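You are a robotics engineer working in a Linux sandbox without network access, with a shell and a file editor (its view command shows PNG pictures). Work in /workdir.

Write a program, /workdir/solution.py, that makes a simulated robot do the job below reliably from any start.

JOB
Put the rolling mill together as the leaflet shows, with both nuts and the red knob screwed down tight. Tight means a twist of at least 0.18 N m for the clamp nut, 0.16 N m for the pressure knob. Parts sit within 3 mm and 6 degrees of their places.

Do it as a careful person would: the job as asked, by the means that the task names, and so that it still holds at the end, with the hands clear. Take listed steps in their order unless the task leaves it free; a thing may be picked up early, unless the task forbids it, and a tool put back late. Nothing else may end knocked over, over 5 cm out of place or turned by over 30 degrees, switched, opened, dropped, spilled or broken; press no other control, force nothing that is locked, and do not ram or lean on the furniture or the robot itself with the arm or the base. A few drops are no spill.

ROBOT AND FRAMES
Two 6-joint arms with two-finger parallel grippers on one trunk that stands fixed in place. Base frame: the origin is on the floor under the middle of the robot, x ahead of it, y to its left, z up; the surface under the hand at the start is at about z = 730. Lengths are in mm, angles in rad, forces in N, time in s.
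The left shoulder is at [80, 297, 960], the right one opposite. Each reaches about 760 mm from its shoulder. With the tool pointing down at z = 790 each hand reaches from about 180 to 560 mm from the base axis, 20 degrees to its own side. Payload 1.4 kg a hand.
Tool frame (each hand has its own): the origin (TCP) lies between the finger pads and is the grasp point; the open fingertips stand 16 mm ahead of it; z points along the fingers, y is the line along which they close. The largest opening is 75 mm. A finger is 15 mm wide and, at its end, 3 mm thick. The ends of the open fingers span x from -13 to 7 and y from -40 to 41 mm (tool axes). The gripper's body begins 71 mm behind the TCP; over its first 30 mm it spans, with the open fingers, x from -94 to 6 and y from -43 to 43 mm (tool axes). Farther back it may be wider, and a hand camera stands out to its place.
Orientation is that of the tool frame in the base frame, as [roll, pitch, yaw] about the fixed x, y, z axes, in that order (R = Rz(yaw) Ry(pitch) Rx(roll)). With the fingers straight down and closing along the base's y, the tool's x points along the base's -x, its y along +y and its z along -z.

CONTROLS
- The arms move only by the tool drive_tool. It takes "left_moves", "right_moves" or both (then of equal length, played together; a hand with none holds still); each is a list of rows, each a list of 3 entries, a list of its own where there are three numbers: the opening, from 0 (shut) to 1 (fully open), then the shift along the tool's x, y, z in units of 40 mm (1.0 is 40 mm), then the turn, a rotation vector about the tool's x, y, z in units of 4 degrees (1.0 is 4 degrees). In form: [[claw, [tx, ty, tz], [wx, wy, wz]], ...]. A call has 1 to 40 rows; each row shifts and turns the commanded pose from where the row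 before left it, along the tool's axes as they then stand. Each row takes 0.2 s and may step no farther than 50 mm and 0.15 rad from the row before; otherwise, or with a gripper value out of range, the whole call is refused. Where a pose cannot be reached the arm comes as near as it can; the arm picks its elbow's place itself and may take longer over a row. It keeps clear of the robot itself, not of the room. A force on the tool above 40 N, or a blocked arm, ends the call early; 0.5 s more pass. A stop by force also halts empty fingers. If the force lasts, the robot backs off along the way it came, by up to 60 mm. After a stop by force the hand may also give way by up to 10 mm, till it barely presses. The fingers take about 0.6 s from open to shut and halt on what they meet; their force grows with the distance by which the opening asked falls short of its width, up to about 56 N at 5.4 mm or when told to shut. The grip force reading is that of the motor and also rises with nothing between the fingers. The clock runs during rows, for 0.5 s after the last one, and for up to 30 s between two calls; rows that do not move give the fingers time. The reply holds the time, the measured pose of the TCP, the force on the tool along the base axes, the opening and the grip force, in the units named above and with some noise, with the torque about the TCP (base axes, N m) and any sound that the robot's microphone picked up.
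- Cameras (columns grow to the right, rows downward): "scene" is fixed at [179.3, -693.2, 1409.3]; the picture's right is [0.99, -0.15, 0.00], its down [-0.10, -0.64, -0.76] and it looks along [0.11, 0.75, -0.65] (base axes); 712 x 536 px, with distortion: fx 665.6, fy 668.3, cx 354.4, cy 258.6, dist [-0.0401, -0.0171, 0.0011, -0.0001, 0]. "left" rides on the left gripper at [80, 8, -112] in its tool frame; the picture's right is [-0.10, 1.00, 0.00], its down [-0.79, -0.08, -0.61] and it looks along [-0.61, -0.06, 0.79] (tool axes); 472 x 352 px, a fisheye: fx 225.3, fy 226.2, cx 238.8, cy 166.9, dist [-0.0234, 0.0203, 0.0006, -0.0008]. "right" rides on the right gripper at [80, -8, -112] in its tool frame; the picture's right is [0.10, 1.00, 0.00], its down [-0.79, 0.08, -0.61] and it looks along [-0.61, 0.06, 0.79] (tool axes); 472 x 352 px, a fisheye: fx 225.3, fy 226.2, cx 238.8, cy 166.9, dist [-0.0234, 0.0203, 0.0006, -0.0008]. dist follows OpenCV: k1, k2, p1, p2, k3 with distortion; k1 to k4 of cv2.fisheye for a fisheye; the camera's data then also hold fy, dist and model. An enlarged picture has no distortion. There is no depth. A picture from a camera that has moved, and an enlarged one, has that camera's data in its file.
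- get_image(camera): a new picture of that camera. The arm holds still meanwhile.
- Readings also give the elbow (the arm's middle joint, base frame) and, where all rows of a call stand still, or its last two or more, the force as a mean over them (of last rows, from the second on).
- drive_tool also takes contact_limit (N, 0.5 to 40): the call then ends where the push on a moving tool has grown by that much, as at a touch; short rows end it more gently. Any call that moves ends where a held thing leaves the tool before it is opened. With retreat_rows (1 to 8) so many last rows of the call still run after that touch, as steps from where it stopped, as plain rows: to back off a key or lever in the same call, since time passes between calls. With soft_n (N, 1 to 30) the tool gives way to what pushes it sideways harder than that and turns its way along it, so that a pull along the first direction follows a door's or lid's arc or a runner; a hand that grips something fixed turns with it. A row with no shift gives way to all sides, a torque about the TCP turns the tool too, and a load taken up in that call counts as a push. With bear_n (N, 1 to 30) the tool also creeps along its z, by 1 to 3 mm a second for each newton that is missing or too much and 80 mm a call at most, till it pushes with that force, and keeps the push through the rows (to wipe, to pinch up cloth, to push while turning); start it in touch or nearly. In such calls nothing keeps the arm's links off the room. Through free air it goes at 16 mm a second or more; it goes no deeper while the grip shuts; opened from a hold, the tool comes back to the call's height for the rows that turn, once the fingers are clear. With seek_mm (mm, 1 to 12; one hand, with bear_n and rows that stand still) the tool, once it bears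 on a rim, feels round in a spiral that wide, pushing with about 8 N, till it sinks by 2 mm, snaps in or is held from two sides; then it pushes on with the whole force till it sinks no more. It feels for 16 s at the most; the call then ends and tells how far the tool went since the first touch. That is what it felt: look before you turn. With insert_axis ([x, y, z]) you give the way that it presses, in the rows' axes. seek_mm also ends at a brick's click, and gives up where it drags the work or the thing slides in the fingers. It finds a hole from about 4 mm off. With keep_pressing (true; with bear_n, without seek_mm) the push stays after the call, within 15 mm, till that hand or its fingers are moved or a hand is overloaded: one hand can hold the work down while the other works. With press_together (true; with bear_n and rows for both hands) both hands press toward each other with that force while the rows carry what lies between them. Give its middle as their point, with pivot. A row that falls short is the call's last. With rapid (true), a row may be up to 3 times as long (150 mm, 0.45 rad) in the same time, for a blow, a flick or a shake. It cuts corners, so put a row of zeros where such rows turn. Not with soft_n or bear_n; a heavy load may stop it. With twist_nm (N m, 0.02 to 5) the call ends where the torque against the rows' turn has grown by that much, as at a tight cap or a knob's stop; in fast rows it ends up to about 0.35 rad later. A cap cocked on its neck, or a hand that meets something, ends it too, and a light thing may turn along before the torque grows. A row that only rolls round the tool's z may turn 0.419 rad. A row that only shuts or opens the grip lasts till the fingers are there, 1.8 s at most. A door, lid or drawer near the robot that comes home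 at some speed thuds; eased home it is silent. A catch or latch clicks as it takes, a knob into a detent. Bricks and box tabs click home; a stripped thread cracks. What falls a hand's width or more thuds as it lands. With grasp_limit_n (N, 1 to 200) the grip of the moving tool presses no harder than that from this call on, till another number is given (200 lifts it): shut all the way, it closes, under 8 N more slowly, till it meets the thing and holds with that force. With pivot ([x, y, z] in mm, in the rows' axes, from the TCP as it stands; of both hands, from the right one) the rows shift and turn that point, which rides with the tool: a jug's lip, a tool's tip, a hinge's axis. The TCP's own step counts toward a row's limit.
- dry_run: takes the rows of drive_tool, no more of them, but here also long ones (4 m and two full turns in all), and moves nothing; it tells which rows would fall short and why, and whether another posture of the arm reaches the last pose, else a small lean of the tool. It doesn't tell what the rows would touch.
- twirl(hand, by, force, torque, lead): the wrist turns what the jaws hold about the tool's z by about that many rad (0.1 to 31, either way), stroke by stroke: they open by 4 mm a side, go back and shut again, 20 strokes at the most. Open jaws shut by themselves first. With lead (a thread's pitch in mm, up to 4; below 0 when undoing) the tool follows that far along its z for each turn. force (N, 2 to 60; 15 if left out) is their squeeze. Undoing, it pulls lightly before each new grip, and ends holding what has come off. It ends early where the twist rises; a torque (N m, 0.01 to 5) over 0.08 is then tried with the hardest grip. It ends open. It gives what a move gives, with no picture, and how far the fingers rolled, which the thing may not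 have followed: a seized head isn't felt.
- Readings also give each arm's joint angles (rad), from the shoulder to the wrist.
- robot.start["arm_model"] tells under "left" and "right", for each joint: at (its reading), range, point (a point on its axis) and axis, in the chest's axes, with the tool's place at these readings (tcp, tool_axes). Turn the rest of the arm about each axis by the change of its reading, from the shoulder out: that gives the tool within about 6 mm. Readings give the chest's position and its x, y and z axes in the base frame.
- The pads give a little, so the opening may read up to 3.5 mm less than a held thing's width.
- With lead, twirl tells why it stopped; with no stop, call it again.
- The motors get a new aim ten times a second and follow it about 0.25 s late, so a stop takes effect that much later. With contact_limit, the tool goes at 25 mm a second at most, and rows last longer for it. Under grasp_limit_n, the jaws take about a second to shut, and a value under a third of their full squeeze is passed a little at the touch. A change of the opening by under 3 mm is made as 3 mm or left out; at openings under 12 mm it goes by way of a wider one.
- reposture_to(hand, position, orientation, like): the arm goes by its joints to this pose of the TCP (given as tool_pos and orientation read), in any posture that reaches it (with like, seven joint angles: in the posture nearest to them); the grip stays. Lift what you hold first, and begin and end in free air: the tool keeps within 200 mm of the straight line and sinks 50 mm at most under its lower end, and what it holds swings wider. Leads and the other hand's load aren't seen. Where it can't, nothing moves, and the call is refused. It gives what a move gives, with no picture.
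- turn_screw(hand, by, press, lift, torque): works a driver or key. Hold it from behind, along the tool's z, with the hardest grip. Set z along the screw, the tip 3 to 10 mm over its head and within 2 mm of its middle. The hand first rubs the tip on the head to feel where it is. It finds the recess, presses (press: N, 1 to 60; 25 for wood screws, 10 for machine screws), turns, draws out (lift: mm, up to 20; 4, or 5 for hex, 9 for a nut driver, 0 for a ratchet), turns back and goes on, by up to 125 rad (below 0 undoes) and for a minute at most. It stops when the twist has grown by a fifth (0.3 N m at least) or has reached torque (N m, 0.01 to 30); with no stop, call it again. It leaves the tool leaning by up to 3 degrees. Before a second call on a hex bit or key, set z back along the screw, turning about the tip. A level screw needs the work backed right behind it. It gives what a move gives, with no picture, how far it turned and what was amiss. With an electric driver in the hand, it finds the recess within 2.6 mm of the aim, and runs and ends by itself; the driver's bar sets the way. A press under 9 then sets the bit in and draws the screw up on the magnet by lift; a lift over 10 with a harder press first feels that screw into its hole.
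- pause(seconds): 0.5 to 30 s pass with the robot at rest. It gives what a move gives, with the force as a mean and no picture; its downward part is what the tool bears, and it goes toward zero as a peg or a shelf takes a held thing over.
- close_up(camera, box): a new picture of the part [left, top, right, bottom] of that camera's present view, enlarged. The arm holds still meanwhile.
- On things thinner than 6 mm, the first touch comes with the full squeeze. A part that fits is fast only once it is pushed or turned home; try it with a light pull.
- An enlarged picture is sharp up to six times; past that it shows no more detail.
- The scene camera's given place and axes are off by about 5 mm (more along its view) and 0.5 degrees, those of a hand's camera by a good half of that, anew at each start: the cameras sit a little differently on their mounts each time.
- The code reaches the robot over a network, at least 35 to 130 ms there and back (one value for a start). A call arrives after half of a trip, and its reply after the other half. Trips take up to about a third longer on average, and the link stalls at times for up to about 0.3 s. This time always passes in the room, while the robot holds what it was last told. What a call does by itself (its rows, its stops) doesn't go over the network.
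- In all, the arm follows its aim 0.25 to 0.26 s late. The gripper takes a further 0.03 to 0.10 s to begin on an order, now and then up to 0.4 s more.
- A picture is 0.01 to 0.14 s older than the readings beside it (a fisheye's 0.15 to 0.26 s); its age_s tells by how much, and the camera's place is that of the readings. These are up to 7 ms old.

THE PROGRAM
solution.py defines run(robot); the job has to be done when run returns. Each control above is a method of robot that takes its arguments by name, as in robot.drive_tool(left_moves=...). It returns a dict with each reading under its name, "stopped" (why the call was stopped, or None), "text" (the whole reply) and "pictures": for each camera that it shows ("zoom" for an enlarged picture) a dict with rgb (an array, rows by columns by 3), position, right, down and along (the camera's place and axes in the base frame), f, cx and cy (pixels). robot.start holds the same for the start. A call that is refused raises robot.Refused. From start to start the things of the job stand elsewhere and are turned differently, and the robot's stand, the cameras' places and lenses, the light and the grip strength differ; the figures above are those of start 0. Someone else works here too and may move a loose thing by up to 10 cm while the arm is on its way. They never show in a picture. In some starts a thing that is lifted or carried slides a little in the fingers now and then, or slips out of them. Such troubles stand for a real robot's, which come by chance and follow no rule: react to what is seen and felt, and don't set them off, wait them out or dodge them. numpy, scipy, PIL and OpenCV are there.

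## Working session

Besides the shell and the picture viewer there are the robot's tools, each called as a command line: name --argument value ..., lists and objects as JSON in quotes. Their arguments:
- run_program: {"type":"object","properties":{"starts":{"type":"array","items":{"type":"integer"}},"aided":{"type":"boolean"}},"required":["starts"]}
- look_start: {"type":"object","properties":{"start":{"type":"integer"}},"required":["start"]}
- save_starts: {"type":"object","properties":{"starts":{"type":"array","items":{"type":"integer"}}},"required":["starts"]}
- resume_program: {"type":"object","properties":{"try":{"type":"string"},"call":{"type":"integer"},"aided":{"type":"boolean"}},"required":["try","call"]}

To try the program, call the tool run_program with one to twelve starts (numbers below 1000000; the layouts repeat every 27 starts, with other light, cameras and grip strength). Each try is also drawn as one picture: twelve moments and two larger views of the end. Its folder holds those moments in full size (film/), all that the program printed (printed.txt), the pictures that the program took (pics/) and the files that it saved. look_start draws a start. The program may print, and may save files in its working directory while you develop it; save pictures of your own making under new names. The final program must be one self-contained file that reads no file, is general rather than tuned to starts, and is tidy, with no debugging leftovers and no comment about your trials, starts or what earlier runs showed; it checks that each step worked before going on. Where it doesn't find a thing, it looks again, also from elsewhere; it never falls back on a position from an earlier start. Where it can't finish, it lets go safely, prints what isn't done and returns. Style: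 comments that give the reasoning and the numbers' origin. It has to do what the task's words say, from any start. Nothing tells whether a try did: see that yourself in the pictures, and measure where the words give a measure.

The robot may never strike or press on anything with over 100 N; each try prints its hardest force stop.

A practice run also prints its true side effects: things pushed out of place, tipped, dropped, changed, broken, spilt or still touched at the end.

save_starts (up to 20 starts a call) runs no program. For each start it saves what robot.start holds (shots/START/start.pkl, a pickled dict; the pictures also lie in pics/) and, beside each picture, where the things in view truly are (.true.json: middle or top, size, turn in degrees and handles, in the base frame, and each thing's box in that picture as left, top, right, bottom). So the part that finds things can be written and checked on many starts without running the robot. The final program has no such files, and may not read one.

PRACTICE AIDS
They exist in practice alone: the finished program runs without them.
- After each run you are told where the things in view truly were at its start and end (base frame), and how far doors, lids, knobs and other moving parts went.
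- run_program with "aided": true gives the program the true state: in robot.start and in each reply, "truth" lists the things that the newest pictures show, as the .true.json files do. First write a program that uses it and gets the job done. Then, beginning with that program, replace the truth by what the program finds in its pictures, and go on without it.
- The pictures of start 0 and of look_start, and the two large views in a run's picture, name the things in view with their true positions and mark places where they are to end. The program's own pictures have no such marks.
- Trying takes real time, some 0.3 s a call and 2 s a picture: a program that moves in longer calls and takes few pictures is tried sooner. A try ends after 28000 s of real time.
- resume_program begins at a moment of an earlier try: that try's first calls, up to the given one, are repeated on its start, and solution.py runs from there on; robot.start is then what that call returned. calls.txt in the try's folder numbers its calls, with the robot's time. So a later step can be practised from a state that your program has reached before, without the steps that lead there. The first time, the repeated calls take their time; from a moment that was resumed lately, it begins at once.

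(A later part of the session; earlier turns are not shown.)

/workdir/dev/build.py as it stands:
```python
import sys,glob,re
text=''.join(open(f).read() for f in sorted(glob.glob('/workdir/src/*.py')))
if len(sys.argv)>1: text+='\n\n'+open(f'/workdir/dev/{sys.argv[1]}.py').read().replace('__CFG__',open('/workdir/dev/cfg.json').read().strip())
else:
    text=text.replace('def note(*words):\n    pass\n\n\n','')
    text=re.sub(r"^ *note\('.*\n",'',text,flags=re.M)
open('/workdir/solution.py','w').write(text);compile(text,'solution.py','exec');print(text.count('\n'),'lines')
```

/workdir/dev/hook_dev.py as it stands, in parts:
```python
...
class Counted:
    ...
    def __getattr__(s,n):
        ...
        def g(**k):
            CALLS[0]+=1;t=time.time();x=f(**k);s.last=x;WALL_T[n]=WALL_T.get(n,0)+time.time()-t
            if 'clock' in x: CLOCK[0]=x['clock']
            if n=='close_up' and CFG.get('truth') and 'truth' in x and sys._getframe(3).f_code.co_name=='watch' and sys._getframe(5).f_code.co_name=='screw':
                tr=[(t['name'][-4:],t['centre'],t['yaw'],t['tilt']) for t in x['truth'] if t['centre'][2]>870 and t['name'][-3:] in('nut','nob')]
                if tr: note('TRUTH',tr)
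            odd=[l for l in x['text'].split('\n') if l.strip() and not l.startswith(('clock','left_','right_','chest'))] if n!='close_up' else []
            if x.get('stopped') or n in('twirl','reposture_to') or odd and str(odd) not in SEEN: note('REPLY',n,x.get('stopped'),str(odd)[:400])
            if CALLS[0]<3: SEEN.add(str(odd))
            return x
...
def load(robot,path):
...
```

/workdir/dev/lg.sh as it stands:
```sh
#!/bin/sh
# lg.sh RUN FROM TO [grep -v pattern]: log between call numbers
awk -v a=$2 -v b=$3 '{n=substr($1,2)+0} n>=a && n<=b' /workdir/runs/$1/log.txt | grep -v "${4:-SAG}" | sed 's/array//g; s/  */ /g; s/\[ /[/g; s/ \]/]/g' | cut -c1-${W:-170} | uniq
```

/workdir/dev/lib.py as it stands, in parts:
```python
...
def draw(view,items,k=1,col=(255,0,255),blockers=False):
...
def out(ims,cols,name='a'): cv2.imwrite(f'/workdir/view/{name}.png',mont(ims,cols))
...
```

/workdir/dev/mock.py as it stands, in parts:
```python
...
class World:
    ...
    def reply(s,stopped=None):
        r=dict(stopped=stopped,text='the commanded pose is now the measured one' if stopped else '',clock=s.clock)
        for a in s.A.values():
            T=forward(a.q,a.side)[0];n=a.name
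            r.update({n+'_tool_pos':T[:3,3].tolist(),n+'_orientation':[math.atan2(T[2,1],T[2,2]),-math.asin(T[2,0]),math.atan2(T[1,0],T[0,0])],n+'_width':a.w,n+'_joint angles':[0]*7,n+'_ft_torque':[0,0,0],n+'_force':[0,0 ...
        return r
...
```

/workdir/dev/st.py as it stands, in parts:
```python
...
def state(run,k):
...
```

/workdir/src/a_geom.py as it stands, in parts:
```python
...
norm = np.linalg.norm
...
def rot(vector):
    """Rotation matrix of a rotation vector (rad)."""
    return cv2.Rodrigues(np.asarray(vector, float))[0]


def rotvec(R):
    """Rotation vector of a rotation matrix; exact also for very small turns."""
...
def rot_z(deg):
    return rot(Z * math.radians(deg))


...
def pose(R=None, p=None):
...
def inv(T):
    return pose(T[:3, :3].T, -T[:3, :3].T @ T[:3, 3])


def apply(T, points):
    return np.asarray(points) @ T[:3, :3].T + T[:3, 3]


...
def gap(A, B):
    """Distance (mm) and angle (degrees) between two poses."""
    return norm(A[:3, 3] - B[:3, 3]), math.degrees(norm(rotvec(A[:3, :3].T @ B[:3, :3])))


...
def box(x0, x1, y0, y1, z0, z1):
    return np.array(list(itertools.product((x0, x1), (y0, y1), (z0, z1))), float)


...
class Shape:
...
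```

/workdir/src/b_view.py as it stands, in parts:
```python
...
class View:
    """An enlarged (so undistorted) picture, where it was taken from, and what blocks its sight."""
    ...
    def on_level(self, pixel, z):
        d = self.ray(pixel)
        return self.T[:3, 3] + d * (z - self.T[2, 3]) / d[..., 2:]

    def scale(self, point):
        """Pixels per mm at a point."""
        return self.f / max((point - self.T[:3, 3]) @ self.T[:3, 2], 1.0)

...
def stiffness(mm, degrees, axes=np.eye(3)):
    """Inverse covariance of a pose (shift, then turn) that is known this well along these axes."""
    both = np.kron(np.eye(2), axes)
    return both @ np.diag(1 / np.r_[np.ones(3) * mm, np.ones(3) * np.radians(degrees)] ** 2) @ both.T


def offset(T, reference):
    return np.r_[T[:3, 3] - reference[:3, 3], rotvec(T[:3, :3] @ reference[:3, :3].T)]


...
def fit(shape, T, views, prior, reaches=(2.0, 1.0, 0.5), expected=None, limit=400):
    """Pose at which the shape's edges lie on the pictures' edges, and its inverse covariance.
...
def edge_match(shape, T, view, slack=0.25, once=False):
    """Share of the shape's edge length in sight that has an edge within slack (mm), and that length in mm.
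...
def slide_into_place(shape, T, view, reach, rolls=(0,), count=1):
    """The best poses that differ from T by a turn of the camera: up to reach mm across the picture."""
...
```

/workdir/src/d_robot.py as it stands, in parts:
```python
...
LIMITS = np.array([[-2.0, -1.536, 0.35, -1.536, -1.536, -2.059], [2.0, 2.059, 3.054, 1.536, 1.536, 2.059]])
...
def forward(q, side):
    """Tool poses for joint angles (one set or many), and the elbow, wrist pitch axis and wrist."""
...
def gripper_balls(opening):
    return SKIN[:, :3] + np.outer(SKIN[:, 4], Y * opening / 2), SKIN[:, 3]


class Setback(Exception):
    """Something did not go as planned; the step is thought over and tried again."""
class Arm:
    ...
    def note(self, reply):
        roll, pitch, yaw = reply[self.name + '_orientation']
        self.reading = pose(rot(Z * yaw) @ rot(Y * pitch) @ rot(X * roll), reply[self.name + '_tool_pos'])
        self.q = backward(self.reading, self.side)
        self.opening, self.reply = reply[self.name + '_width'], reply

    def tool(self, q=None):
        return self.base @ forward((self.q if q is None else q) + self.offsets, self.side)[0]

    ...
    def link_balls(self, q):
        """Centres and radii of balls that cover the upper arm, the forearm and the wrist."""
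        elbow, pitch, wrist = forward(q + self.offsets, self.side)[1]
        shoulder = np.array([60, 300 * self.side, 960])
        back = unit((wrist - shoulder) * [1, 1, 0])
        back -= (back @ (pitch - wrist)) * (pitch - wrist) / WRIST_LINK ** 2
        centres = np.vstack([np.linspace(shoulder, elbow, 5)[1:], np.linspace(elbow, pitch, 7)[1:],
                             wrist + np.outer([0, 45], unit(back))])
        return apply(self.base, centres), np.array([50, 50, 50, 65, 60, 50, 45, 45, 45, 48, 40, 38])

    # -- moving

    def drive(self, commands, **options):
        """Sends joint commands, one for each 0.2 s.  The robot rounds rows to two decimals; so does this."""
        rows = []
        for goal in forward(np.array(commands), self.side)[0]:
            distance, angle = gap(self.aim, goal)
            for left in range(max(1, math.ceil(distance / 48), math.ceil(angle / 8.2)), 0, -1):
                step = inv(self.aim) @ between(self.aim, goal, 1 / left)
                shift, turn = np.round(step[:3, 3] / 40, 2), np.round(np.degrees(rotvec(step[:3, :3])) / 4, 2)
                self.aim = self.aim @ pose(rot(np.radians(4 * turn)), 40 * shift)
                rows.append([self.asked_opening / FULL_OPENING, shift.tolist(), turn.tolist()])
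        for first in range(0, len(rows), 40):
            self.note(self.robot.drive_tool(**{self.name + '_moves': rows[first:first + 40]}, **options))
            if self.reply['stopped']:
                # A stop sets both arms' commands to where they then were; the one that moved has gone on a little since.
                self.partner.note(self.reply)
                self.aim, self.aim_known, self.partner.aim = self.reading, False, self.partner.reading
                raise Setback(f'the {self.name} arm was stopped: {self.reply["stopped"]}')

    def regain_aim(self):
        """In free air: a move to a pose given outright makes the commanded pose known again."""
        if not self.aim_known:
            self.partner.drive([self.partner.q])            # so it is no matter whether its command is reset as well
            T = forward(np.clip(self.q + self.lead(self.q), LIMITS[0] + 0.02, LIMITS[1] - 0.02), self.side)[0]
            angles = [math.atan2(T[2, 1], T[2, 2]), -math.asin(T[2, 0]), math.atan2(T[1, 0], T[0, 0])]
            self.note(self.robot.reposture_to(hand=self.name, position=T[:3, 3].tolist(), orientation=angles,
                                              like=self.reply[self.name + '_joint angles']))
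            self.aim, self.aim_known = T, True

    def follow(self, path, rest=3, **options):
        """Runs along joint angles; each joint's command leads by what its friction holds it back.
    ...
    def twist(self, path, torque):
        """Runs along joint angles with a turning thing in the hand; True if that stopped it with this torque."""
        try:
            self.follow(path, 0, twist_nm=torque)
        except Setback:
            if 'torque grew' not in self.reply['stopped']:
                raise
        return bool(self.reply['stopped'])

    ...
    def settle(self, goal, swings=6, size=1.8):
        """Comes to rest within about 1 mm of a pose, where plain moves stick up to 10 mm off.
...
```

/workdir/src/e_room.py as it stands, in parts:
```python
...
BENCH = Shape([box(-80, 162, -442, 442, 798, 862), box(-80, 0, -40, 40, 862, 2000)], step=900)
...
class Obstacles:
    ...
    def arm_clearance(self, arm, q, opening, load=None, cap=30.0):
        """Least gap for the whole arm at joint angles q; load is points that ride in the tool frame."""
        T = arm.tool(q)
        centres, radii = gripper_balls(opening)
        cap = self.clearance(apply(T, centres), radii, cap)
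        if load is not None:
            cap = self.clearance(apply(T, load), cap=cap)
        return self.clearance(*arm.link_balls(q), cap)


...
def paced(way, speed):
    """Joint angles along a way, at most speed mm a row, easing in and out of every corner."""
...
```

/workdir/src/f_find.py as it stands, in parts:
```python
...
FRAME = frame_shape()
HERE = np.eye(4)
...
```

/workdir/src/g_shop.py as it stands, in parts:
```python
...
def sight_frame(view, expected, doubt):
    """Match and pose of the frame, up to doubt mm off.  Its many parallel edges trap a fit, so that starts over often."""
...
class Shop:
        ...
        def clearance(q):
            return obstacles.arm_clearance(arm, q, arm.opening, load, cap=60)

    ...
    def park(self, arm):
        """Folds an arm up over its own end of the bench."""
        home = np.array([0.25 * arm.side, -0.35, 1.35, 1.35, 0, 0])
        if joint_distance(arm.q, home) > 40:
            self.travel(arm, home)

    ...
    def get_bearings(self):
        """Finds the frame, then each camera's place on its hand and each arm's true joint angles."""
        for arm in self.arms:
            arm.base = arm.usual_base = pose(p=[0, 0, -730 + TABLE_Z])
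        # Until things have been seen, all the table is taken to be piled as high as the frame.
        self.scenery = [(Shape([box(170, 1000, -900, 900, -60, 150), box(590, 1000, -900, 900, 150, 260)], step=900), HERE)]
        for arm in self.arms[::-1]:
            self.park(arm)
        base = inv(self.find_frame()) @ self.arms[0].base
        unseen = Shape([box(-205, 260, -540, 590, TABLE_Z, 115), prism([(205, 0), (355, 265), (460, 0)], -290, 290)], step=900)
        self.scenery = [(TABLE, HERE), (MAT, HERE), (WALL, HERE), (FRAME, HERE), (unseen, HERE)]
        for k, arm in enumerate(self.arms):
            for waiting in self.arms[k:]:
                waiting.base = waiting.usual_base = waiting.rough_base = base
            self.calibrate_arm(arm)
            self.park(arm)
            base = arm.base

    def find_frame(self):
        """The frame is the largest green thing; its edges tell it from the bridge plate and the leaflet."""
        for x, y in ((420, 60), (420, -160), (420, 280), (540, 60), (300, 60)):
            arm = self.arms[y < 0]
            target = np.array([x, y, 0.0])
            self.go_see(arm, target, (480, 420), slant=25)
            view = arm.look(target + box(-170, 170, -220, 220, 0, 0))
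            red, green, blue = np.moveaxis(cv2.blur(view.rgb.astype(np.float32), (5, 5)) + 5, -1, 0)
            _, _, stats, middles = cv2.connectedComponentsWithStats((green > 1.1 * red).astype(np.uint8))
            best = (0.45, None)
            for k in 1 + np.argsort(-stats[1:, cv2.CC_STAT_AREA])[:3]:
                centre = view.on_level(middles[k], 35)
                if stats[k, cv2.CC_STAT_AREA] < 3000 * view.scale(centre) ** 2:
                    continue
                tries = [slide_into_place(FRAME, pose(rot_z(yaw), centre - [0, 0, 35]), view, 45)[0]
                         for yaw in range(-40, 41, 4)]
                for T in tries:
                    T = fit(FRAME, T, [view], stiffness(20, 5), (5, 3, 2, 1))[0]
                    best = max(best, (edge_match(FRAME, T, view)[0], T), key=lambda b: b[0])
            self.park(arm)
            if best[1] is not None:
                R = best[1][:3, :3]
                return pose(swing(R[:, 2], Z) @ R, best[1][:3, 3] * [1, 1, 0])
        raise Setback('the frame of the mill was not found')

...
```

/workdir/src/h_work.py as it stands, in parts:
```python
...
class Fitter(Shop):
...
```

```bash
cd /workdir && sed -i "s/('clock','left_','right_','chest'))/('clock','left_','right_','chest','left joints allow','right joints allow'))/" dev/hook_dev.py && cat > dev/hook_dry.py <<'E'
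import pickle,traceback,sys,time
np.set_printoptions(precision=2,suppress=True,linewidth=200)
def rows_for(arm,path):
    aim=arm.aim;rows=[]
    for goal in forward(np.array(path),arm.side)[0]:
        step=inv(aim)@goal;shift,turn=np.round(step[:3,3]/40,2),np.round(np.degrees(rotvec(step[:3,:3]))/4,2)
        aim=aim@pose(rot(np.radians(4*turn)),40*shift);rows.append([1,shift.tolist(),turn.tolist()])
    return rows
def run(robot):
  try:
    shop=Fitter(robot)
    for arm in shop.arms: arm.base=arm.usual_base=pose(p=[0,0,-739])
    shop.scenery=[(Shape([box(170,1000,-900,900,-60,150),box(590,1000,-900,900,150,260)],step=900),HERE)]
    for arm in shop.arms[::-1]: shop.park(arm)
    rng=np.random.default_rng(0);data=[];t0=time.time()
    while time.time()-t0<420:
        arm=shop.arms[len(data)%4==3];q=rng.uniform(LIMITS[0]+.06,LIMITS[1]-.06)
        if len(data)%2: q[2]=rng.uniform(2.0,2.99)
        T=arm.tool(q)
        if T[2,2]>.1 or T[2,3]<0 or T[2,3]>400 or T[0,3]<140 or Obstacles([(BENCH,arm.base)]).arm_clearance(arm,q,75)<10: continue
        path=np.linspace(arm.q,q,25)[1:]
        try: text=robot.dry_run(**{arm.name+'_moves':rows_for(arm,path)})['text']
        except robot.Refused as e: text='REFUSED '+str(e)
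        data.append((arm.side,path,text))
    pickle.dump(data,open('dry.pkl','wb'))
    arm=shop.arms[0]
    for q in ([-0.33,-0.87,2.66,0.63,-0.13,-0.31],[-1.3,-0.1,2.75,0.25,1.01,-1.95]):
        path=paced([arm.q,np.array(q)],45);print(min(arm.tool(p)[2,3] for p in path));print(robot.dry_run(left_moves=rows_for(arm,path))['text'][-400:]);arm.follow(path);print(arm.q,gap(arm.aim,arm.reading));print(arm.reply['text'])
    shop.park(arm);print(arm.q)
  except Exception: traceback.print_exc(file=sys.stdout)
E
python dev/build.py hook_dry
```

```text
2373 lines
```

run_program --starts '[7]' --aided true

```text
start 7: the program ran to its end; ended at 337 s after 2577 calls; force stops 0; side effects: none; picture: runs/027_start7/film.png
truly, at the start (base frame, mm): short bearing block middle [402.0, 409.0, 748.0], turned -5.0 degrees; short bearing block middle [623.0, 100.0, 744.0], turned -73.0 degrees; tall bearing block middle [489.0, 299.0, 756.0], turned -143.0 degrees; tall bearing block middle [500.0, 406.0, 756.0], turned 78.0 degrees; plain roller middle [338.0, 445.0, 756.0], turned 95.0 degrees; dimpled roller middle [492.0, 554.0, 747.0], turned 74.0 degrees; pressure yoke middle [513.0, -292.0, 743.0], turned -48.0 degrees; bridge plate middle [416.0, -113.0, 752.0], turned -90.0 degrees; steel gear middle [558.0, -3.0, 756.0], turned 115.0 degrees; steel gear middle [441.0, -7.0, 756.0], turned 107.0 degrees; gear guard middle [650.0, -215.0, 780.0], turned 167.0 degrees; hand wheel middle [432.0, 313.0, 749.0], turned -30.0 degrees; feed rest middle [623.0, 312.0, 761.0], turned -140.0 degrees; clamp nut middle [540.0, 196.0, 746.0], turned -46.0 degrees; clamp nut middle [514.0, -63.0, 746.0], turned 50.0 degrees; pressure knob middle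 [653.0, 44.0, 743.0], turned -57.0 degrees
truly, at the end (base frame, mm): short bearing block middle [402.0, 409.0, 748.0], turned -5.0 degrees; short bearing block middle [623.0, 100.0, 744.0], turned -73.0 degrees; tall bearing block middle [489.0, 299.0, 756.0], turned -143.0 degrees; tall bearing block middle [500.0, 406.0, 756.0], turned 78.0 degrees; plain roller middle [338.0, 445.0, 756.0], turned 95.0 degrees; dimpled roller middle [492.0, 554.0, 747.0], turned 74.0 degrees; pressure yoke middle [513.0, -292.0, 743.0], turned -48.0 degrees; bridge plate middle [416.0, -113.0, 752.0], turned -90.0 degrees; steel gear middle [558.0, -3.0, 756.0], turned 115.0 degrees; steel gear middle [441.0, -7.0, 756.0], turned 107.0 degrees; gear guard middle [650.0, -215.0, 780.0], turned 167.0 degrees; hand wheel middle [432.0, 313.0, 749.0], turned -30.0 degrees; feed rest middle [623.0, 312.0, 761.0], turned -140.0 degrees; clamp nut middle [540.0, 196.0, 746.0], turned -46.0 degrees; clamp nut middle [514.0, -63.0, 746.0], turned 50.0 degrees; pressure knob middle [653.0, 44.0, 743.0], turned -57.0 degrees
188.10826318051522
left hand would fall short: row 18 (row 18: the arm would meet the robot's body; short by 9.0 mm and 0.017 rad; no clear posture reaches the last pose from here; it does with the tool turned by [-0.14, 0.14, -0.175] rad about the base axes)
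[-0.33 -0.88  2.64  0.64 -0.14 -0.31] (np.float64(7.136188374535818), 1.3209634793749923)
clock: 317.7
left_tool_pos: [246.3, 227.1, 934.4]
left_orientation: [2.992, 0.735, 2.393]
left_force: [1.2, 1.6, 1.3]
left_mean force: [1.64, 0.59, 2.41]
left_ft_torque: [0.03, 0.05, 0.07]
left_width: 74.9
left_grip_force: 0.1
left_joint angles: [0.328, -0.876, 0.0, 2.641, 0.639, 1.436, -0.311]
left_elbow: [-113.2, 359.0, 1129.0]
right_tool_pos: [292.0, -358.7, 1197.1]
right_orientation: [3.138, 0.819, 2.888]
right_force: [-0.1, -0.5, -0.9]
right_mean force: [0.33, -1.34, -1.51]
right_ft_torque: [-0.09, -0.03, 0.01]
right_width: 74.9
right_grip_force: 0.2
right_joint angles: [-0.248, -0.367, 0.0, 1.342, 1.349, 1.569, 0.003]
right_elbow: [-13.0, -281.9, 1206.0]
left joints allow a turn about the tool's z of: [1.92, 0.0]
chest position: [0.0, 0.1, 959.9]
chest axes: [[1.0, 0.0, 0.0], [0.0, 1.0, 0.0], [0.0, 0.0, 1.0]]
164.5383868478467
every row is in reach
[-1.29 -0.09  2.75  0.25  1.   -1.95] (np.float64(2.783524070545002), 1.6044113339730943)
clock: 325.4
left_tool_pos: [273.0, 144.0, 911.9]
left_orientation: [-2.962, -1.011, -0.079]
left_force: [0.4, 1.3, 3.2]
left_mean force: [0.22, 0.33, 2.25]
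left_ft_torque: [-0.03, 0.07, 0.0]
left_width: 74.9
left_grip_force: 0.1
left_joint angles: [1.293, -0.091, 0.0, 2.751, 0.25, 2.574, -1.955]
left_elbow: [59.3, 304.1, 1222.9]
right_tool_pos: [292.0, -358.7, 1197.1]
right_orientation: [3.138, 0.819, 2.888]
right_force: [0.4, -2.4, -1.1]
right_mean force: [0.17, -1.28, -1.65]
right_ft_torque: [-0.08, -0.05, 0.03]
right_width: 74.9
right_grip_force: 0.0
right_joint angles: [-0.248, -0.367, 0.0, 1.342, 1.349, 1.569, 0.003]
right_elbow: [-13.0, -281.9, 1206.0]
left joints allow a turn about the tool's z of: [0.0, -0.175]
chest position: [0.0, 0.1, 959.9]
chest axes: [[1.0, 0.0, 0.0], [0.0, 1.0, 0.0], [0.0, 0.0, 1.0]]
[ 0.24 -0.36  1.33  1.36  0.01  0.01]
```

```bash
cd /workdir && grep -v "^right_\|^chest" runs/027_start7/printed.txt | cut -c1-400 | head -50; python - <<'E'
import pickle,re,collections
D=pickle.load(open('/workdir/runs/027_start7/dry.pkl','rb'));print(len(D))
C=collections.Counter(re.sub(r'-?[\d.]+','N',d[2])[:330] for d in D)
for k,v in C.most_common(10): print(v,k)
E
```

```text
188.10826318051522
left hand would fall short: row 18 (row 18: the arm would meet the robot's body; short by 9.0 mm and 0.017 rad; no clear posture reaches the last pose from here; it does with the tool turned by [-0.14, 0.14, -0.175] rad about the base axes)
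[-0.33 -0.88  2.64  0.64 -0.14 -0.31] (np.float64(7.136188374535818), 1.3209634793749923)
clock: 317.7
left_tool_pos: [246.3, 227.1, 934.4]
left_orientation: [2.992, 0.735, 2.393]
left_force: [1.2, 1.6, 1.3]
left_mean force: [1.64, 0.59, 2.41]
left_ft_torque: [0.03, 0.05, 0.07]
left_width: 74.9
left_grip_force: 0.1
left_joint angles: [0.328, -0.876, 0.0, 2.641, 0.639, 1.436, -0.311]
left_elbow: [-113.2, 359.0, 1129.0]
left joints allow a turn about the tool's z of: [1.92, 0.0]
164.5383868478467
every row is in reach
[-1.29 -0.09  2.75  0.25  1.   -1.95] (np.float64(2.783524070545002), 1.6044113339730943)
clock: 325.4
left_tool_pos: [273.0, 144.0, 911.9]
left_orientation: [-2.962, -1.011, -0.079]
left_force: [0.4, 1.3, 3.2]
left_mean force: [0.22, 0.33, 2.25]
left_ft_torque: [-0.03, 0.07, 0.0]
left_width: 74.9
left_grip_force: 0.1
left_joint angles: [1.293, -0.091, 0.0, 2.751, 0.25, 2.574, -1.955]
left_elbow: [59.3, 304.1, 1222.9]
left joints allow a turn about the tool's z of: [0.0, -0.175]
[ 0.24 -0.36  1.33  1.36  0.01  0.01]
2569
2470 every row is in reach
12 left hand would fall short: row N (row N: the arm would meet the robot's body; short by N mm and N rad; no clear posture reaches the last pose from here; it does with the tool turned by [N, N, N] rad about the base axes)
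11 left hand would fall short: row N, N (row N: the arm would meet the robot's body; short by N mm and N rad; no clear posture reaches the last pose from here; it does with the tool turned by [N, N, N] rad about the base axes)
8 right hand would fall short: row N (row N: the arm would meet the robot's body; short by N mm and N rad; no clear posture reaches the last pose from here; it does with the tool turned by [N, N, N] rad about the base axes)
6 right hand would fall short: row N, N, N, N (row N: the arm would meet the robot's body; short by N mm and N rad; no clear posture reaches the last pose from here; it does with the tool turned by [N, N, N] rad about the base axes)
6 left hand would fall short: row N, N, N, N, N (row N: the arm would meet the robot's body; short by N mm and N rad; no clear posture reaches the last pose from here; it does with the tool turned by [N, N, N] rad about the base axes)
5 right hand would fall short: row N, N, N (row N: the arm would meet the robot's body; short by N mm and N rad; no clear posture reaches the last pose from here; it does with the tool turned by [N, N, N] rad about the base axes)
5 left hand would fall short: row N, N, N, N (row N: the arm would meet the robot's body; short by N mm and N rad; no clear posture reaches the last pose from here; it does with the tool turned by [N, N, N] rad about the base axes)
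4 right hand would fall short: row N, N (row N: the arm would meet the robot's body; short by N mm and N rad; no clear posture reaches the last pose from here; it does with the tool turned by [N, N, N] rad about the base axes)
4 left hand would fall short: row N, N, N, N, N, N, N, N (row N: the arm would meet the robot's body; short by N mm and N rad; no clear posture reaches the last pose from here; it does with the tool turned by [N, N, N] rad about the base axes)
```

```bash
cd /workdir && cat > /tmp/a.py <<'E'
import sys,re,collections;sys.path.insert(0,'/workdir/dev')
from st import *
D=pickle.load(open('/workdir/runs/027_start7/dry.pkl','rb'))
print(collections.Counter(re.findall(r'\(row \d+: ([^;]*)',d[2])[0] for d in D if 'short' in d[2]))
shop,_=state('0',0)
for a in shop.arms: a.base=np.eye(4)
rows=[]
for side,path,t in D:
    a=shop.arms[side<0]
    if 'short' in t:
        k=int(re.findall(r'row (\d+)',t)[0])-1;q=path[k];why=re.findall(r'\(row \d+: ([^;]*)',t)[0]
        rows.append((side,q,why[-12:],k))
def feats(a,q):
    T=a.tool(q);c,r=gripper_balls(75);c=apply(T,c);el,pi,wr=forward(q,a.side)[1];sh=np.array([60,300*a.side,960])
    f=lambda P:(cdist(c,P).min(1)-r).min()
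    lc,lr=a.link_balls(q)
    return np.array([f(np.linspace(sh-100*Z,sh,6)),f(np.linspace(sh,el,12)),f(np.linspace(el,pi,12)),Obstacles([(BENCH,a.base)]).clearance(c,r,cap=200),Obstacles([(BENCH,a.base)]).clearance(lc,lr,cap=200),norm(apply(T,[84,0,-118.])-sh)])
for side,q,why,k in rows[:45]: print(side,q,why,k,feats(shop.arms[side<0],q).round())
good=np.array([feats(shop.arms[s<0],p[-1]) for s,p,t in D if 'short' not in t]);print(np.percentile(good,[0,.3,1,3],axis=0).round())
E
OMP_NUM_THREADS=1 python /tmp/a.py
```

```text
Counter({"the arm would meet the robot's body": 98, 'the arm would meet the other arm': 1})
-1 [ 0.72 -0.78  2.36  1.34 -0.9  -0.72] robot's body 22 [ 43.  35.  49. 111.  95.  65.]
-1 [ 0.54 -0.06  2.46  1.42 -0.61  0.51] robot's body 18 [ 62.  57.  51.  51.  97. 173.]
-1 [-0.6  -0.97  2.42  1.16  0.72  0.67] robot's body 21 [ 38.  38.  50. 111.  83.  64.]
1 [ 0.94 -0.85  2.96  0.91 -1.13  1.56] robot's body 23 [ 43.  43.  47.  26.  50. 167.]
1 [ 0.77 -0.4   2.43  1.28 -0.93 -0.06] robot's body 16 [ 81.  36.  48.  79. 109. 109.]
1 [ 0.61 -0.52  2.33  1.42 -0.89 -0.51] robot's body 18 [ 62.  30.  49.  95. 105.  88.]
-1 [ 0.48 -0.73  2.61  1.17 -0.7   1.57] robot's body 20 [ 61.  63.  50.  82.  97. 222.]
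-1 [ 0.92 -0.77  2.45  1.47 -0.66  1.79] robot's body 22 [ 59.  55.  50. 123.  95. 255.]
-1 [-0.81 -1.28  2.47  1.35  0.69 -0.16] robot's body 23 [ 53.  35.  50.  96.  27. 114.]
1 [ 0.64 -0.27  2.73  1.26 -0.94  1.98] robot's body 23 [ 50.  50.  48.  15.  75. 228.]
1 [ 0.49 -0.91  2.51  1.3  -0.54  0.76] robot's body 17 [ 57.  57.  51.  74.  88. 161.]
-1 [ 1.   -0.45  2.47  1.   -0.26 -0.42] robot's body 23 [49. 46. 52. 17. 95. 75.]
-1 [ 0.09 -0.67  2.61  0.82  1.32 -0.08] robot's body 23 [ 49.  43.  45. 105. 100.  77.]
1 [ 1.42 -1.03  2.37  1.17 -1.08 -0.24] robot's body 17 [ 56.  43.  47. 149.  -9.  83.]
-1 [-0.43 -0.47  2.48  0.81  0.27 -0.1 ] robot's body 21 [ 51.  51.  52.  50. 107.  76.]
-1 [-0.14 -1.15  2.62  1.19  0.62 -1.38] robot's body 18 [ 63.  63.  51.  89.  75. 196.]
1 [-1.09 -0.29  2.4   1.35  1.15  1.21] robot's body 19 [52. 52. 46. 72. 87. 80.]
-1 [-0.13 -0.97  2.46  1.22  0.02  0.69] robot's body 21 [ 60.  60.  52.  69.  85. 110.]
1 [-0.31 -1.46  2.53  0.84  1.13  0.61] robot's body 23 [ 51.  51.  47. 122.  55.  79.]
1 [ 0.72 -1.03  2.32  1.45 -0.13  0.88] robot's body 18 [ 54.  54.  52. 102.  59. 166.]
-1 [-1.6  -0.7   2.76  0.68  1.2  -0.37] robot's body 20 [51. 44. 46. 69. 44. 79.]
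-1 [ 0.55 -0.75  2.39  1.23 -0.54 -0.56] robot's body 20 [51. 42. 51. 77. 96. 75.]
1 [-0.01 -0.88  2.51  0.76 -1.05 -0.22] robot's body 18 [ 51.  51.  47. 111.  90.  74.]
1 [ 0.66 -0.18  2.59  1.06 -1.29  0.01] robot's body 22 [66. 36. 45. 59. 92. 95.]
1 [ 0.91 -0.26  2.4   1.09 -0.94 -0.08] robot's body 16 [ 69.  50.  48.  63. 112.  97.]
-1 [ 0.24 -0.99  2.75  0.38 -0.46 -0.05] robot's body 21 [62. 63. 51. 60. 84. 86.]
1 [-0.34 -0.26  2.46  0.99  1.23  0.32] robot's body 20 [ 52.  49.  46.  78. 112.  76.]
1 [-0.58 -1.03  2.66  0.49 -0.29  0.25] robot's body 20 [60. 60. 52. 90. 82. 85.]
1 [ 0.21 -0.59  2.64  0.5   0.29 -0.05] robot's body 22 [ 60.  60.  52.  65. 103.  82.]
-1 [-1.67 -0.28  2.32  1.41  1.25  0.66] robot's body 22 [ 62.  41.  45. 118. 111.  88.]
1 [-0.92 -0.28  2.51  0.76  0.71  0.36] robot's body 22 [ 55.  55.  50.  32. 104.  80.]
1 [-0.02 -0.77  2.87  1.01  0.86 -1.64] robot's body 22 [ 47.  54.  49.  31.  95. 184.]
-1 [ 1.   -0.29  2.75  0.36 -1.28  0.11] robot's body 21 [48. 48. 45. 49. 88. 71.]
1 [ 0.46 -1.07  2.92 -0.09 -1.4   0.42] robot's body 23 [50. 50. 44. 69. 80. 75.]
-1 [ 0.5  -1.08  2.46  1.42 -0.6   1.39] robot's body 16 [ 46.  46.  51. 118.  79. 224.]
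1 [ 0.45 -0.95  2.54  1.17 -0.48  0.44] robot's body 22 [ 59.  57.  51.  59.  86. 109.]
1 [-0.88 -1.21  2.61  0.67  0.64  0.55] robot's body 18 [65. 65. 50. 99. 71. 93.]
-1 [-1.69 -1.28  2.82  0.47  1.22 -0.47] robot's body 23 [44. 44. 46. 96. 23. 70.]
1 [ 0.13 -0.94  2.63  0.51  0.4   0.22] robot's body 19 [63. 63. 52. 84. 87. 88.]
1 [ 1.79 -0.45  2.85  1.19 -1.3   0.69] robot's body 22 [ 55.  55.  45.  34.  72. 152.]
-1 [ 0.83 -0.83  2.66  0.55 -0.63  0.14] robot's body 20 [47. 47. 50. 71. 93. 71.]
-1 [ 0.94 -0.74  2.53  0.67 -0.68 -0.25] robot's body 22 [57. 57. 50. 83. 97. 82.]
-1 [ 1.19 -0.53  2.36  1.24 -0.8  -0.49] robot's body 15 [52. 39. 49. 78. 83. 75.]
1 [-0.58  0.02  2.44  1.41  0.63 -0.25] robot's body 19 [ 58.  51.  51.  33.  85. 151.]
1 [-0.15 -0.43  2.67  0.52  1.13  0.03] robot's body 19 [ 48.  48.  47.  64. 108.  70.]
[[ 45.  38.  39.  10.  10.  73.]
 [ 57.  51.  41.  11.  12.  85.]
 [ 64.  58.  43.  14.  17.  94.]
 [ 76.  71.  43.  18.  27. 112.]]
```

```bash
cd /workdir && python - <<'E'
s=open('dev/hook_dry.py').read()
a=s.index("    rng=np.random");b=s.index("  except Exception")
s=s[:a]+'''    arm=shop.arms[0]
    def show(): print(arm.q,gap(arm.aim,arm.reading),arm.reply['stopped'],arm.reply['clock'],[k for k in arm.reply if not k.startswith(('left_','right_'))],[l for l in arm.reply['text'].split('\\n') if not l.startswith(('clock','left_','right_','chest','left joints allow'))])
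    for q in ([0.13,-0.7,2.3,0.5,0.4,0.22],[0.13,-1.0,2.85,0.7,0.4,0.22],[0.13,-0.7,2.3,0.5,0.4,0.22],[0.13,-0.3,1.5,1.3,0,0],[0.13,-0.3,1.5,1.3,0,2.0]):
        path=paced([arm.q,np.array(q)],30)
        try: arm.follow(path)
        except Setback as e: print(e)
        show()
    try: arm.drive([arm.q+[0,0,0,0,0,k*.05] for k in range(10)])
    except Setback as e: print(e)
    show()
    arm.follow(paced([arm.q,np.array([0.13,-0.3,1.5,1.3,0,0])],30));show()
    arm=shop.arms[1];arm.settle(arm.tool());show()
'''+s[b:]
open('dev/hook_dry2.py','w').write(s)
E
python dev/build.py hook_dry2
```

```text
2370 lines
```

run_program --starts '[7]' --aided true

```text
start 7: the program ran to its end; ended at 34 s after 10 calls; force stops 0; side effects: none; picture: runs/028_start7/film.png
truly, at the start (base frame, mm): short bearing block middle [402.0, 409.0, 748.0], turned -5.0 degrees; short bearing block middle [623.0, 100.0, 744.0], turned -73.0 degrees; tall bearing block middle [489.0, 299.0, 756.0], turned -143.0 degrees; tall bearing block middle [500.0, 406.0, 756.0], turned 78.0 degrees; plain roller middle [338.0, 445.0, 756.0], turned 95.0 degrees; dimpled roller middle [492.0, 554.0, 747.0], turned 74.0 degrees; pressure yoke middle [513.0, -292.0, 743.0], turned -48.0 degrees; bridge plate middle [416.0, -113.0, 752.0], turned -90.0 degrees; steel gear middle [558.0, -3.0, 756.0], turned 115.0 degrees; steel gear middle [441.0, -7.0, 756.0], turned 107.0 degrees; gear guard middle [650.0, -215.0, 780.0], turned 167.0 degrees; hand wheel middle [432.0, 313.0, 749.0], turned -30.0 degrees; feed rest middle [623.0, 312.0, 761.0], turned -140.0 degrees; clamp nut middle [540.0, 196.0, 746.0], turned -46.0 degrees; clamp nut middle [514.0, -63.0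, 746.0], turned 50.0 degrees; pressure knob middle [653.0, 44.0, 743.0], turned -57.0 degrees
truly, at the end (base frame, mm): short bearing block middle [402.0, 409.0, 748.0], turned -5.0 degrees; short bearing block middle [623.0, 100.0, 744.0], turned -73.0 degrees; tall bearing block middle [489.0, 299.0, 756.0], turned -143.0 degrees; tall bearing block middle [500.0, 406.0, 756.0], turned 78.0 degrees; plain roller middle [338.0, 445.0, 756.0], turned 95.0 degrees; dimpled roller middle [492.0, 554.0, 747.0], turned 74.0 degrees; pressure yoke middle [513.0, -292.0, 743.0], turned -48.0 degrees; bridge plate middle [416.0, -113.0, 752.0], turned -90.0 degrees; steel gear middle [558.0, -3.0, 756.0], turned 115.0 degrees; steel gear middle [441.0, -7.0, 756.0], turned 107.0 degrees; gear guard middle [650.0, -215.0, 780.0], turned 167.0 degrees; hand wheel middle [432.0, 313.0, 749.0], turned -30.0 degrees; feed rest middle [623.0, 312.0, 761.0], turned -140.0 degrees; clamp nut middle [540.0, 196.0, 746.0], turned -46.0 degrees; clamp nut middle [514.0, -63.0, 746.0], turned 50.0 degrees; pressure knob middle [653.0, 44.0, 743.0], turned -57.0 degrees
, 0.8729390650556571) None 11.9 ['stopped', 'text', 'clock', "left joints allow a turn about the tool's z of", 'chest position', 'chest axes', 'truth', 'pictures'] []
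[ 0.13 -0.85  2.53  0.58  0.41  0.22] (np.float64(139.74081216497586), 16.323727367217135) None 13.7 ['stopped', 'text', 'clock', 'left hand out of reach, approached as far as the arm can', "left joints allow a turn about the tool's z of", 'chest position', 'chest axes', 'truth', 'pictures'] ["left hand out of reach, approached as far as the arm can: row 6 (row 6: the arm would meet the robot's body; short by 17.0 mm and 0.035 rad)"]
[ 0.12 -0.61  1.91  0.55  0.4   0.23] (np.float64(128.71641558180664), 13.616844257907337) None 16.9 ['stopped', 'text', 'clock', "left joints allow a turn about the tool's z of", 'chest position', 'chest axes', 'truth', 'pictures'] []
[ 0.12 -0.12  0.83  1.51  0.01  0.01] (np.float64(130.16947057432506), 17.174194955278253) None 21.2 ['stopped', 'text', 'clock', "left joints allow a turn about the tool's z of", 'chest position', 'chest axes', 'truth', 'pictures'] []
[ 0.12 -0.11  0.77  1.52  0.01  0.  ] (np.float64(114.14027865631259), 116.09717481213033) None 22.0 ['stopped', 'text', 'clock', 'left hand out of reach, approached as far as the arm can', "left joints allow a turn about the tool's z of", 'chest position', 'chest axes', 'truth', 'pictures'] ['left hand out of reach, approached as far as the arm can: row 1 (row 1: joint 4 at its end (1 is at the shoulder); short by 34.0 mm and 0.07 rad)']
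[ 0.08 -0.13  0.78  1.52  0.01 -0.14] (np.float64(15.647957137973433), 35.807817514943444) None 23.1 ['stopped', 'text', 'clock', 'left hand out of reach, approached as far as the arm can', "left joints allow a turn about the tool's z of", 'chest position', 'chest axes', 'truth', 'pictures'] ['left hand out of reach, approached as far as the arm can: row 2 (row 2: joint 4 at its end (1 is at the shoulder); short by 6.0 mm and 0.07 rad)']
[ 0.3  -0.28  1.43  1.27  0.01 -0.74] (np.float64(85.89486362354143), 36.59595530049571) None 27.8 ['stopped', 'text', 'clock', "left joints allow a turn about the tool's z of", 'chest position', 'chest axes', 'truth', 'pictures'] []
[-0.25 -0.37  1.35  1.35  0.01 -0.  ] (np.float64(0.7625321084436767), 0.23153739028706768) None 33.6 ['stopped', 'text', 'clock', "right joints allow a turn about the tool's z of", 'chest position', 'chest axes', 'truth', 'pictures'] ["right joints allow a turn about the tool's z of: [2.269, -2.269]"]
```

```bash
cd /workdir && python - <<'E'
p='src/d_robot.py';s=open(p).read()
a=s.index("            if self.reply['stopped']:\n                # A stop sets");b=s.index("    def regain_aim")
s=s[:a]+'''            if self.reply['stopped'] or 'out of reach' in self.reply['text']:
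                # A call that is cut short leaves both arms' commands near their readings, but not just on them.
                for arm in (self.partner, self):
                    arm.note(self.reply)
                    arm.aim, arm.aim_known = arm.reading, False
                raise Setback(f'the {self.name} arm was stopped: {self.reply["stopped"] or "out of reach"}')

'''+s[b:]
s=s.replace('''        except Setback:
            if 'torque grew' not in self.reply['stopped']:
                raise
''','''        except Setback as stop:
            if 'torque grew' not in str(stop):
                raise
''')
s=s.replace('''    # -- moving
''','''    def own_clearance(self, q, centres, radii):
        """Gap between balls on the hand and the 65 mm round the arm's foot and upper arm that the robot keeps them out of."""
        shoulder = np.array([60, 300 * self.side, 960])
        spine = [*np.linspace(shoulder - 100 * Z, shoulder, 4), *np.linspace(shoulder, forward(q, self.side)[1][0], 8)]
        return (cdist(centres, apply(self.base, np.array(spine))).min(1) - radii).min() - 65

    # -- moving
''')
open(p,'w').write(s)
p='src/e_room.py';s=open(p).read()
s=s.replace('''        cap = self.clearance(apply(T, centres), radii, cap)
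''','''        cap = self.clearance(apply(T, centres), radii, cap)
        if q[2] > 1.9:                              # only a folded elbow brings the hand near the shoulder
            cap = min(cap, arm.own_clearance(q, apply(T, centres), radii))
''')
open(p,'w').write(s)
E
cat > /tmp/a.py <<'E'
import sys;sys.path.insert(0,'/workdir/dev')
from st import *
fs=sorted(glob.glob('/workdir/runs/026_start7/pics/*zoom.png'))[:3];ims=[]
for f in fs:
    d=json.load(open(f[:-3]+'json'));d['rgb']=cv2.imread(f)[:,:,::-1];view=View(d);view.T=pose(p=[0,0,-739])@view.T
    red, green, blue = np.moveaxis(cv2.blur(view.rgb.astype(np.float32), (5, 5)) + 5, -1, 0)
    _, _, stats, middles = cv2.connectedComponentsWithStats((green > 1.1 * red).astype(np.uint8));best=(0,None)
    for k in 1 + np.argsort(-stats[1:, cv2.CC_STAT_AREA])[:3]:
        centre = view.on_level(middles[k], 35);print(centre,stats[k,4]/view.scale(centre)**2)
        if stats[k, cv2.CC_STAT_AREA] < 3000 * view.scale(centre) ** 2: continue
        tries = [slide_into_place(FRAME, pose(rot_z(yaw), centre - [0, 0, 35]), view, 45)[0] for yaw in range(-40, 41, 4)]
        for T in tries:
            T = fit(FRAME, T, [view], stiffness(20, 5), (5, 3, 2, 1))[0]
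            best = max(best, (edge_match(FRAME, T, view)[0], T), key=lambda b: b[0])
    print(best[0],offset(best[1],HERE));m,T=sight_frame(view,best[1],60);print(m,offset(T,HERE));ims.append(draw(view,[(FRAME,best[1]),(FRAME,T,(0,255,255))]))
out(ims,3)
E
OMP_NUM_THREADS=1 python /tmp/a.py
```

```text
[426.28 106.3   35.  ] 16436.292764035046
[ 413.11 -104.97   35.  ] 5053.933833675943
[659.8   73.76  35.  ] 468.1352931275923
0.34265648385774744 [437.07 126.06  -3.01   0.01  -0.02   0.13]
0.6445623049244127 [438.88 121.1   -3.08  -0.05   0.05   0.04]
[ 429.76 -116.19   35.  ] 6456.5841520342965
0.19234128740034911 [ 383.88 -130.58  -12.82   -0.04    0.07    0.01]
0.22349305411565623 [ 383.02 -130.28    0.63   -0.02   -0.08    0.01]
[439.29 143.77  35.  ] 11602.97268441892
0.4838219552857122 [453.62 125.24   6.46  -0.03   0.02   0.05]
0.6112523771052116 [455.19 121.9    4.42  -0.06   0.02   0.05]
```

View /workdir/view/a.png

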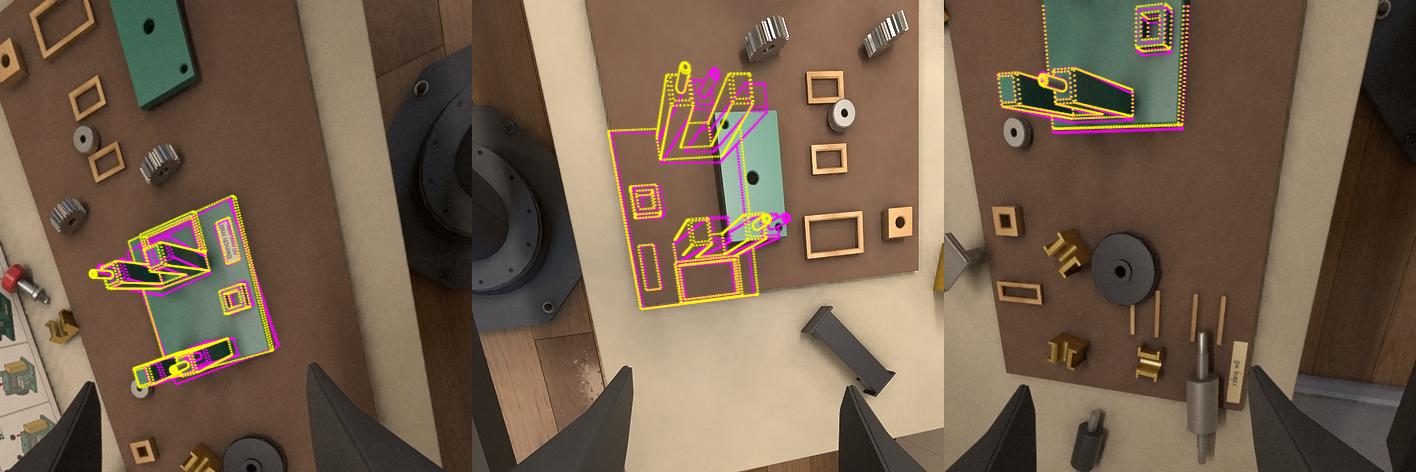

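```bash
cd /workdir && python - <<'E'
p='src/g_shop.py';s=open(p).read()
a=s.index("                tries = [slide_into_place(FRAME, pose(rot_z(yaw)");b=s.index("            self.park(arm)\n            if best[1]")
s=s[:a]+'''                tries = [fit(FRAME, T, [view], stiffness(20, 5), (5, 3, 2, 1))[0] for yaw in range(-40, 41, 4)
                         for T in slide_into_place(FRAME, pose(rot_z(yaw), centre - [0, 0, 35]), view, 45)]
                rough = max(tries, key=lambda T: edge_match(FRAME, T, view)[0], default=pose(p=centre))
                best = max(best, sight_frame(view, rough, 60), key=lambda found: found[0])
                if best[1] is not None:
                    break
'''+s[b:]
s=s.replace("best = (0.45, None)","best = (0.5, None)")
open(p,'w').write(s)
E
dev/lg.sh 025_start12 80 330 "SAG\|fit\|bearing #\|near\|inspect" | cut -c1-190 | head -90
```

```text
c88 survey 14 missing ['short bearing block', 'tall bearing block'] 99 245
c88 STEP -1 pressure knob real 245 cpu 51 sim 177 {'drive_tool': 120, 'close_up': 29}
c94 found [171. -21. -1.] 31.79 [('clamp nut', ([171., -20., -1.]), ([0., -0., 1.]))] 279
c94 route clamp nut l tilt30 x[-0.7 0.5 -0.5] w24+14 s0 @[170. -19. 9.] > l tilt30 x[-0.8 0.4 -0.5] w24+22 s0 @[39. 271. 18.]
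c106 SETBACK the hand did not get round the clamp nut
c107 route clamp nut l tilt42 x[-0.7 0.1 -0.7] w24+22 s0 @[170. -19. 10.] > l tilt42 x[-0.5 0.5 -0.7] w24+22 s0 @[-111. -246. 20.]
c115 SETBACK the hand did not get round the clamp nut
c116 STEP 0 short bearing block real 400 cpu 80 sim 314 {'drive_tool': 223, 'close_up': 36}
c120 found [133. 114. 10.] 41.58 [] 419
c125 found [133. 114. 10.] 133.58 [] 426
c131 found [136. 244. 10.] 60 [] 432
c137 found [114. -98. 51.] 76.63 [] 445
c142 found [114. -98. 51.] 168.63 [('gear guard', ([122., -95., 51.]), ([-0., 0., 1.])), ('feed rest', ([173., -134., 11.]), ([-0. , -0.9, 0.3]))] 472
c148 found [126. 100. 17.] 45.47 [] 492
c153 found [126. 100. 17.] 137.47 [('steel gear', ([94., 15., 19.]), ([0., -0., 1.]))] 502
c158 found [-88. 264. 10.] 60 [('pressure yoke', ([-116., 219., 23.]), ([-1. , 0.1, -0.1]))] 515
c177 REPLY drive_tool stopped in row 4 (left hand): the arm was blocked (forearm on something outside); the commanded pose is now the measured one []
c178 REPLY reposture_to None []
c201 survey 9 missing ['plain roller', 'tall bearing block', 'dimpled roller', 'pressure yoke', 'steel gear', 'bridge plate', 'pressure knob'] 315 678
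c206 found [134. 173. 10.] 41.58 [('short bearing block', ([135., 172., 10.]), ([-0., -0., 1.]))] 713
c206 route short bearing block l tilt45 x[-0.5 0.5 -0.7] w24+14 s0 @[124. 183. 20.] > l tilt45 x[-0.7 0. -0.7] w24+16 s12 @[-16. -44. 59.]
c214 SETBACK the hand did not get round the short bearing block
c215 route short bearing block l tilt15 x[-0.7 0.7 -0.3] w24+9 s0 @[124. 182. 22.] > l tilt15 x[-1. 0. -0.3] w24+16 s24 @[-15. -44. 60.]
c223 SETBACK the hand did not get round the short bearing block
c224 route short bearing block l tilt31 x[-0.6 0.7 -0.5] w24+9 s0 @[130. 177. 23.] > l tilt30 x[-0.9 0. -0.5] w24+16 s12 @[-4. -44. 61.]
c237 width 23.90 24.10
c247 lined up [0.8 -0.1 1. -0.2 -0.1 0.1] [-0.2 -1.3 -3. -36.5 5.9 2.9]
c248 advance 17.00 [2.6 -4. 7.2 -0.8 -0.9 -0.2]
c250 advance 17.00 [2.6 -7. 3. -1.6 -0.9 0.]
c251 advance 52.00 [4. -5.2 31.8 -0.7 -2.6 -0.6]
c252 advance 52.00 [4. -5.7 32. -0.4 -2.9 -0.7]
c253 advance 52.00 [3.7 -5.7 31.8 -0.5 -3.1 -0.7]
c255 jam [3.9 -5.8 58.1 -0.5 -3.6 -0.6]
c259 lined up [-0.3 -1.3 -0.5 -0.2 0.2 -0.3] [0.7 -0.2 -5.5 1.9 0.2 0.4]
c262 lined up [0.1 1. -0.5 -0. 0.1 0.] [0. -0.2 -6.3 1.8 0.2 0.8]
c263 advance 17.00 [1.3 -3.8 8.6 -0.5 -0.6 -0.2]
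c265 advance 17.00 [1.4 -5.9 1.3 -1.4 -0.4 0.1]
c266 advance 52.00 [2.4 -5.1 32. -0.2 -2. -0.5]
c267 advance 52.00 [2.4 -5.3 32.3 -0.5 -2.5 -0.5]
c268 advance 52.00 [2.6 -5.4 31.8 -0.5 -2.6 -0.6]
c270 jam [2.6 -5.7 56.8 -0.5 -3. -0.5]
c274 lined up [1.5 0.4 -0.8 -0.2 0.3 -0.] [-0.6 -0.4 -7. 3.1 -0.1 1.2]
c277 lined up [1.4 -0. 1.5 -0.2 -0.1 -0.] [-1.4 -0.3 -5.6 2.7 0.6 2.]
c280 lined up [0.6 -1.3 1.4 -0.2 -0.3 0.1] [-0.9 0.3 -5.4 3.3 0.2 1.4]
c283 lined up [1. -2.7 1.2 -0.3 -0.2 -0.] [0.2 -0.3 -4. 4. -0.3 0.4]
c284 advance 17.00 [2.2 -1.5 6.8 -0.3 -0.6 0.]
c286 advance 17.00 [1.2 -3.8 2. -1. -0.4 -0.1]
c287 advance 52.00 [1.5 -4.1 29.5 -0.4 -1.9 -0.4]
c288 advance 52.00 [1.6 -4.4 29.7 -0.3 -2.3 -0.6]
c289 advance 52.00 [1.5 -4.4 29.4 -0.4 -2.5 -0.8]
c291 jam [0.9 -6. 55.9 -0.5 -2.9 -0.5]
c295 lined up [0.7 -1.3 -0.7 -0.2 0.4 -0.4] [0.2 -0.7 -4. 4.2 0.9 0.2]
c298 lined up [0.7 -0.8 -0.1 -0.2 0.1 -0.1] [0.1 -1.6 -3. 4.1 1.7 0.7]
c299 advance 17.00 [-1.3 -0.9 7.8 -0.1 -0.2 -0.2]
c301 advance 17.00 [0.2 -1.8 8. -0.6 -0.7 -0.3]
c303 advance 17.00 [-0.4 -2.4 8. -0.9 -0.5 -0.1]
c305 jam [1.2 -1.4 67.7 -0.9 -0.5 -0.]
c309 lined up [4.1 -1.2 1.6 -0.6 -0.5 -0.2] [0.4 -0.5 -1.7 3.7 1.5 0.4]
c312 lined up [8.1 0.3 -3.8 -0.9 -0.3 -0.8] [-0.6 -1.2 -2.1 5.8 1.5 1.1]
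c315 lined up [2.6 -1.6 13.5 -3.9 -17.5 8.8] [-0.4 -0.3 -2.2 5.5 1. 1.2]
c318 lined up [-3. 0. 11.6 -1.6 -3.7 0.6] [-0.1 0.4 -2.7 5.6 0.6 1.1]
c319 advance 17.00 [-0.7 -0.3 0.6 -0.5 -0.6 -0.4]
c320 advance 52.00 [5.4 -4.1 27.1 -1. -1.9 -0.2]
c321 advance 52.00 [5.1 -4. 27.6 -1.5 -2.6 -0.2]
c322 advance 52.00 [5.2 -3.9 27.4 -1.6 -2.8 -0.1]
c324 jam [3.3 -4.5 63.8 -1.7 -2.8 -0.1]
c328 lined up [-3.7 0.5 11.1 -0.2 -0.3 0.] [-0.1 0.5 -1.6 4.7 0.4 0.5]
```

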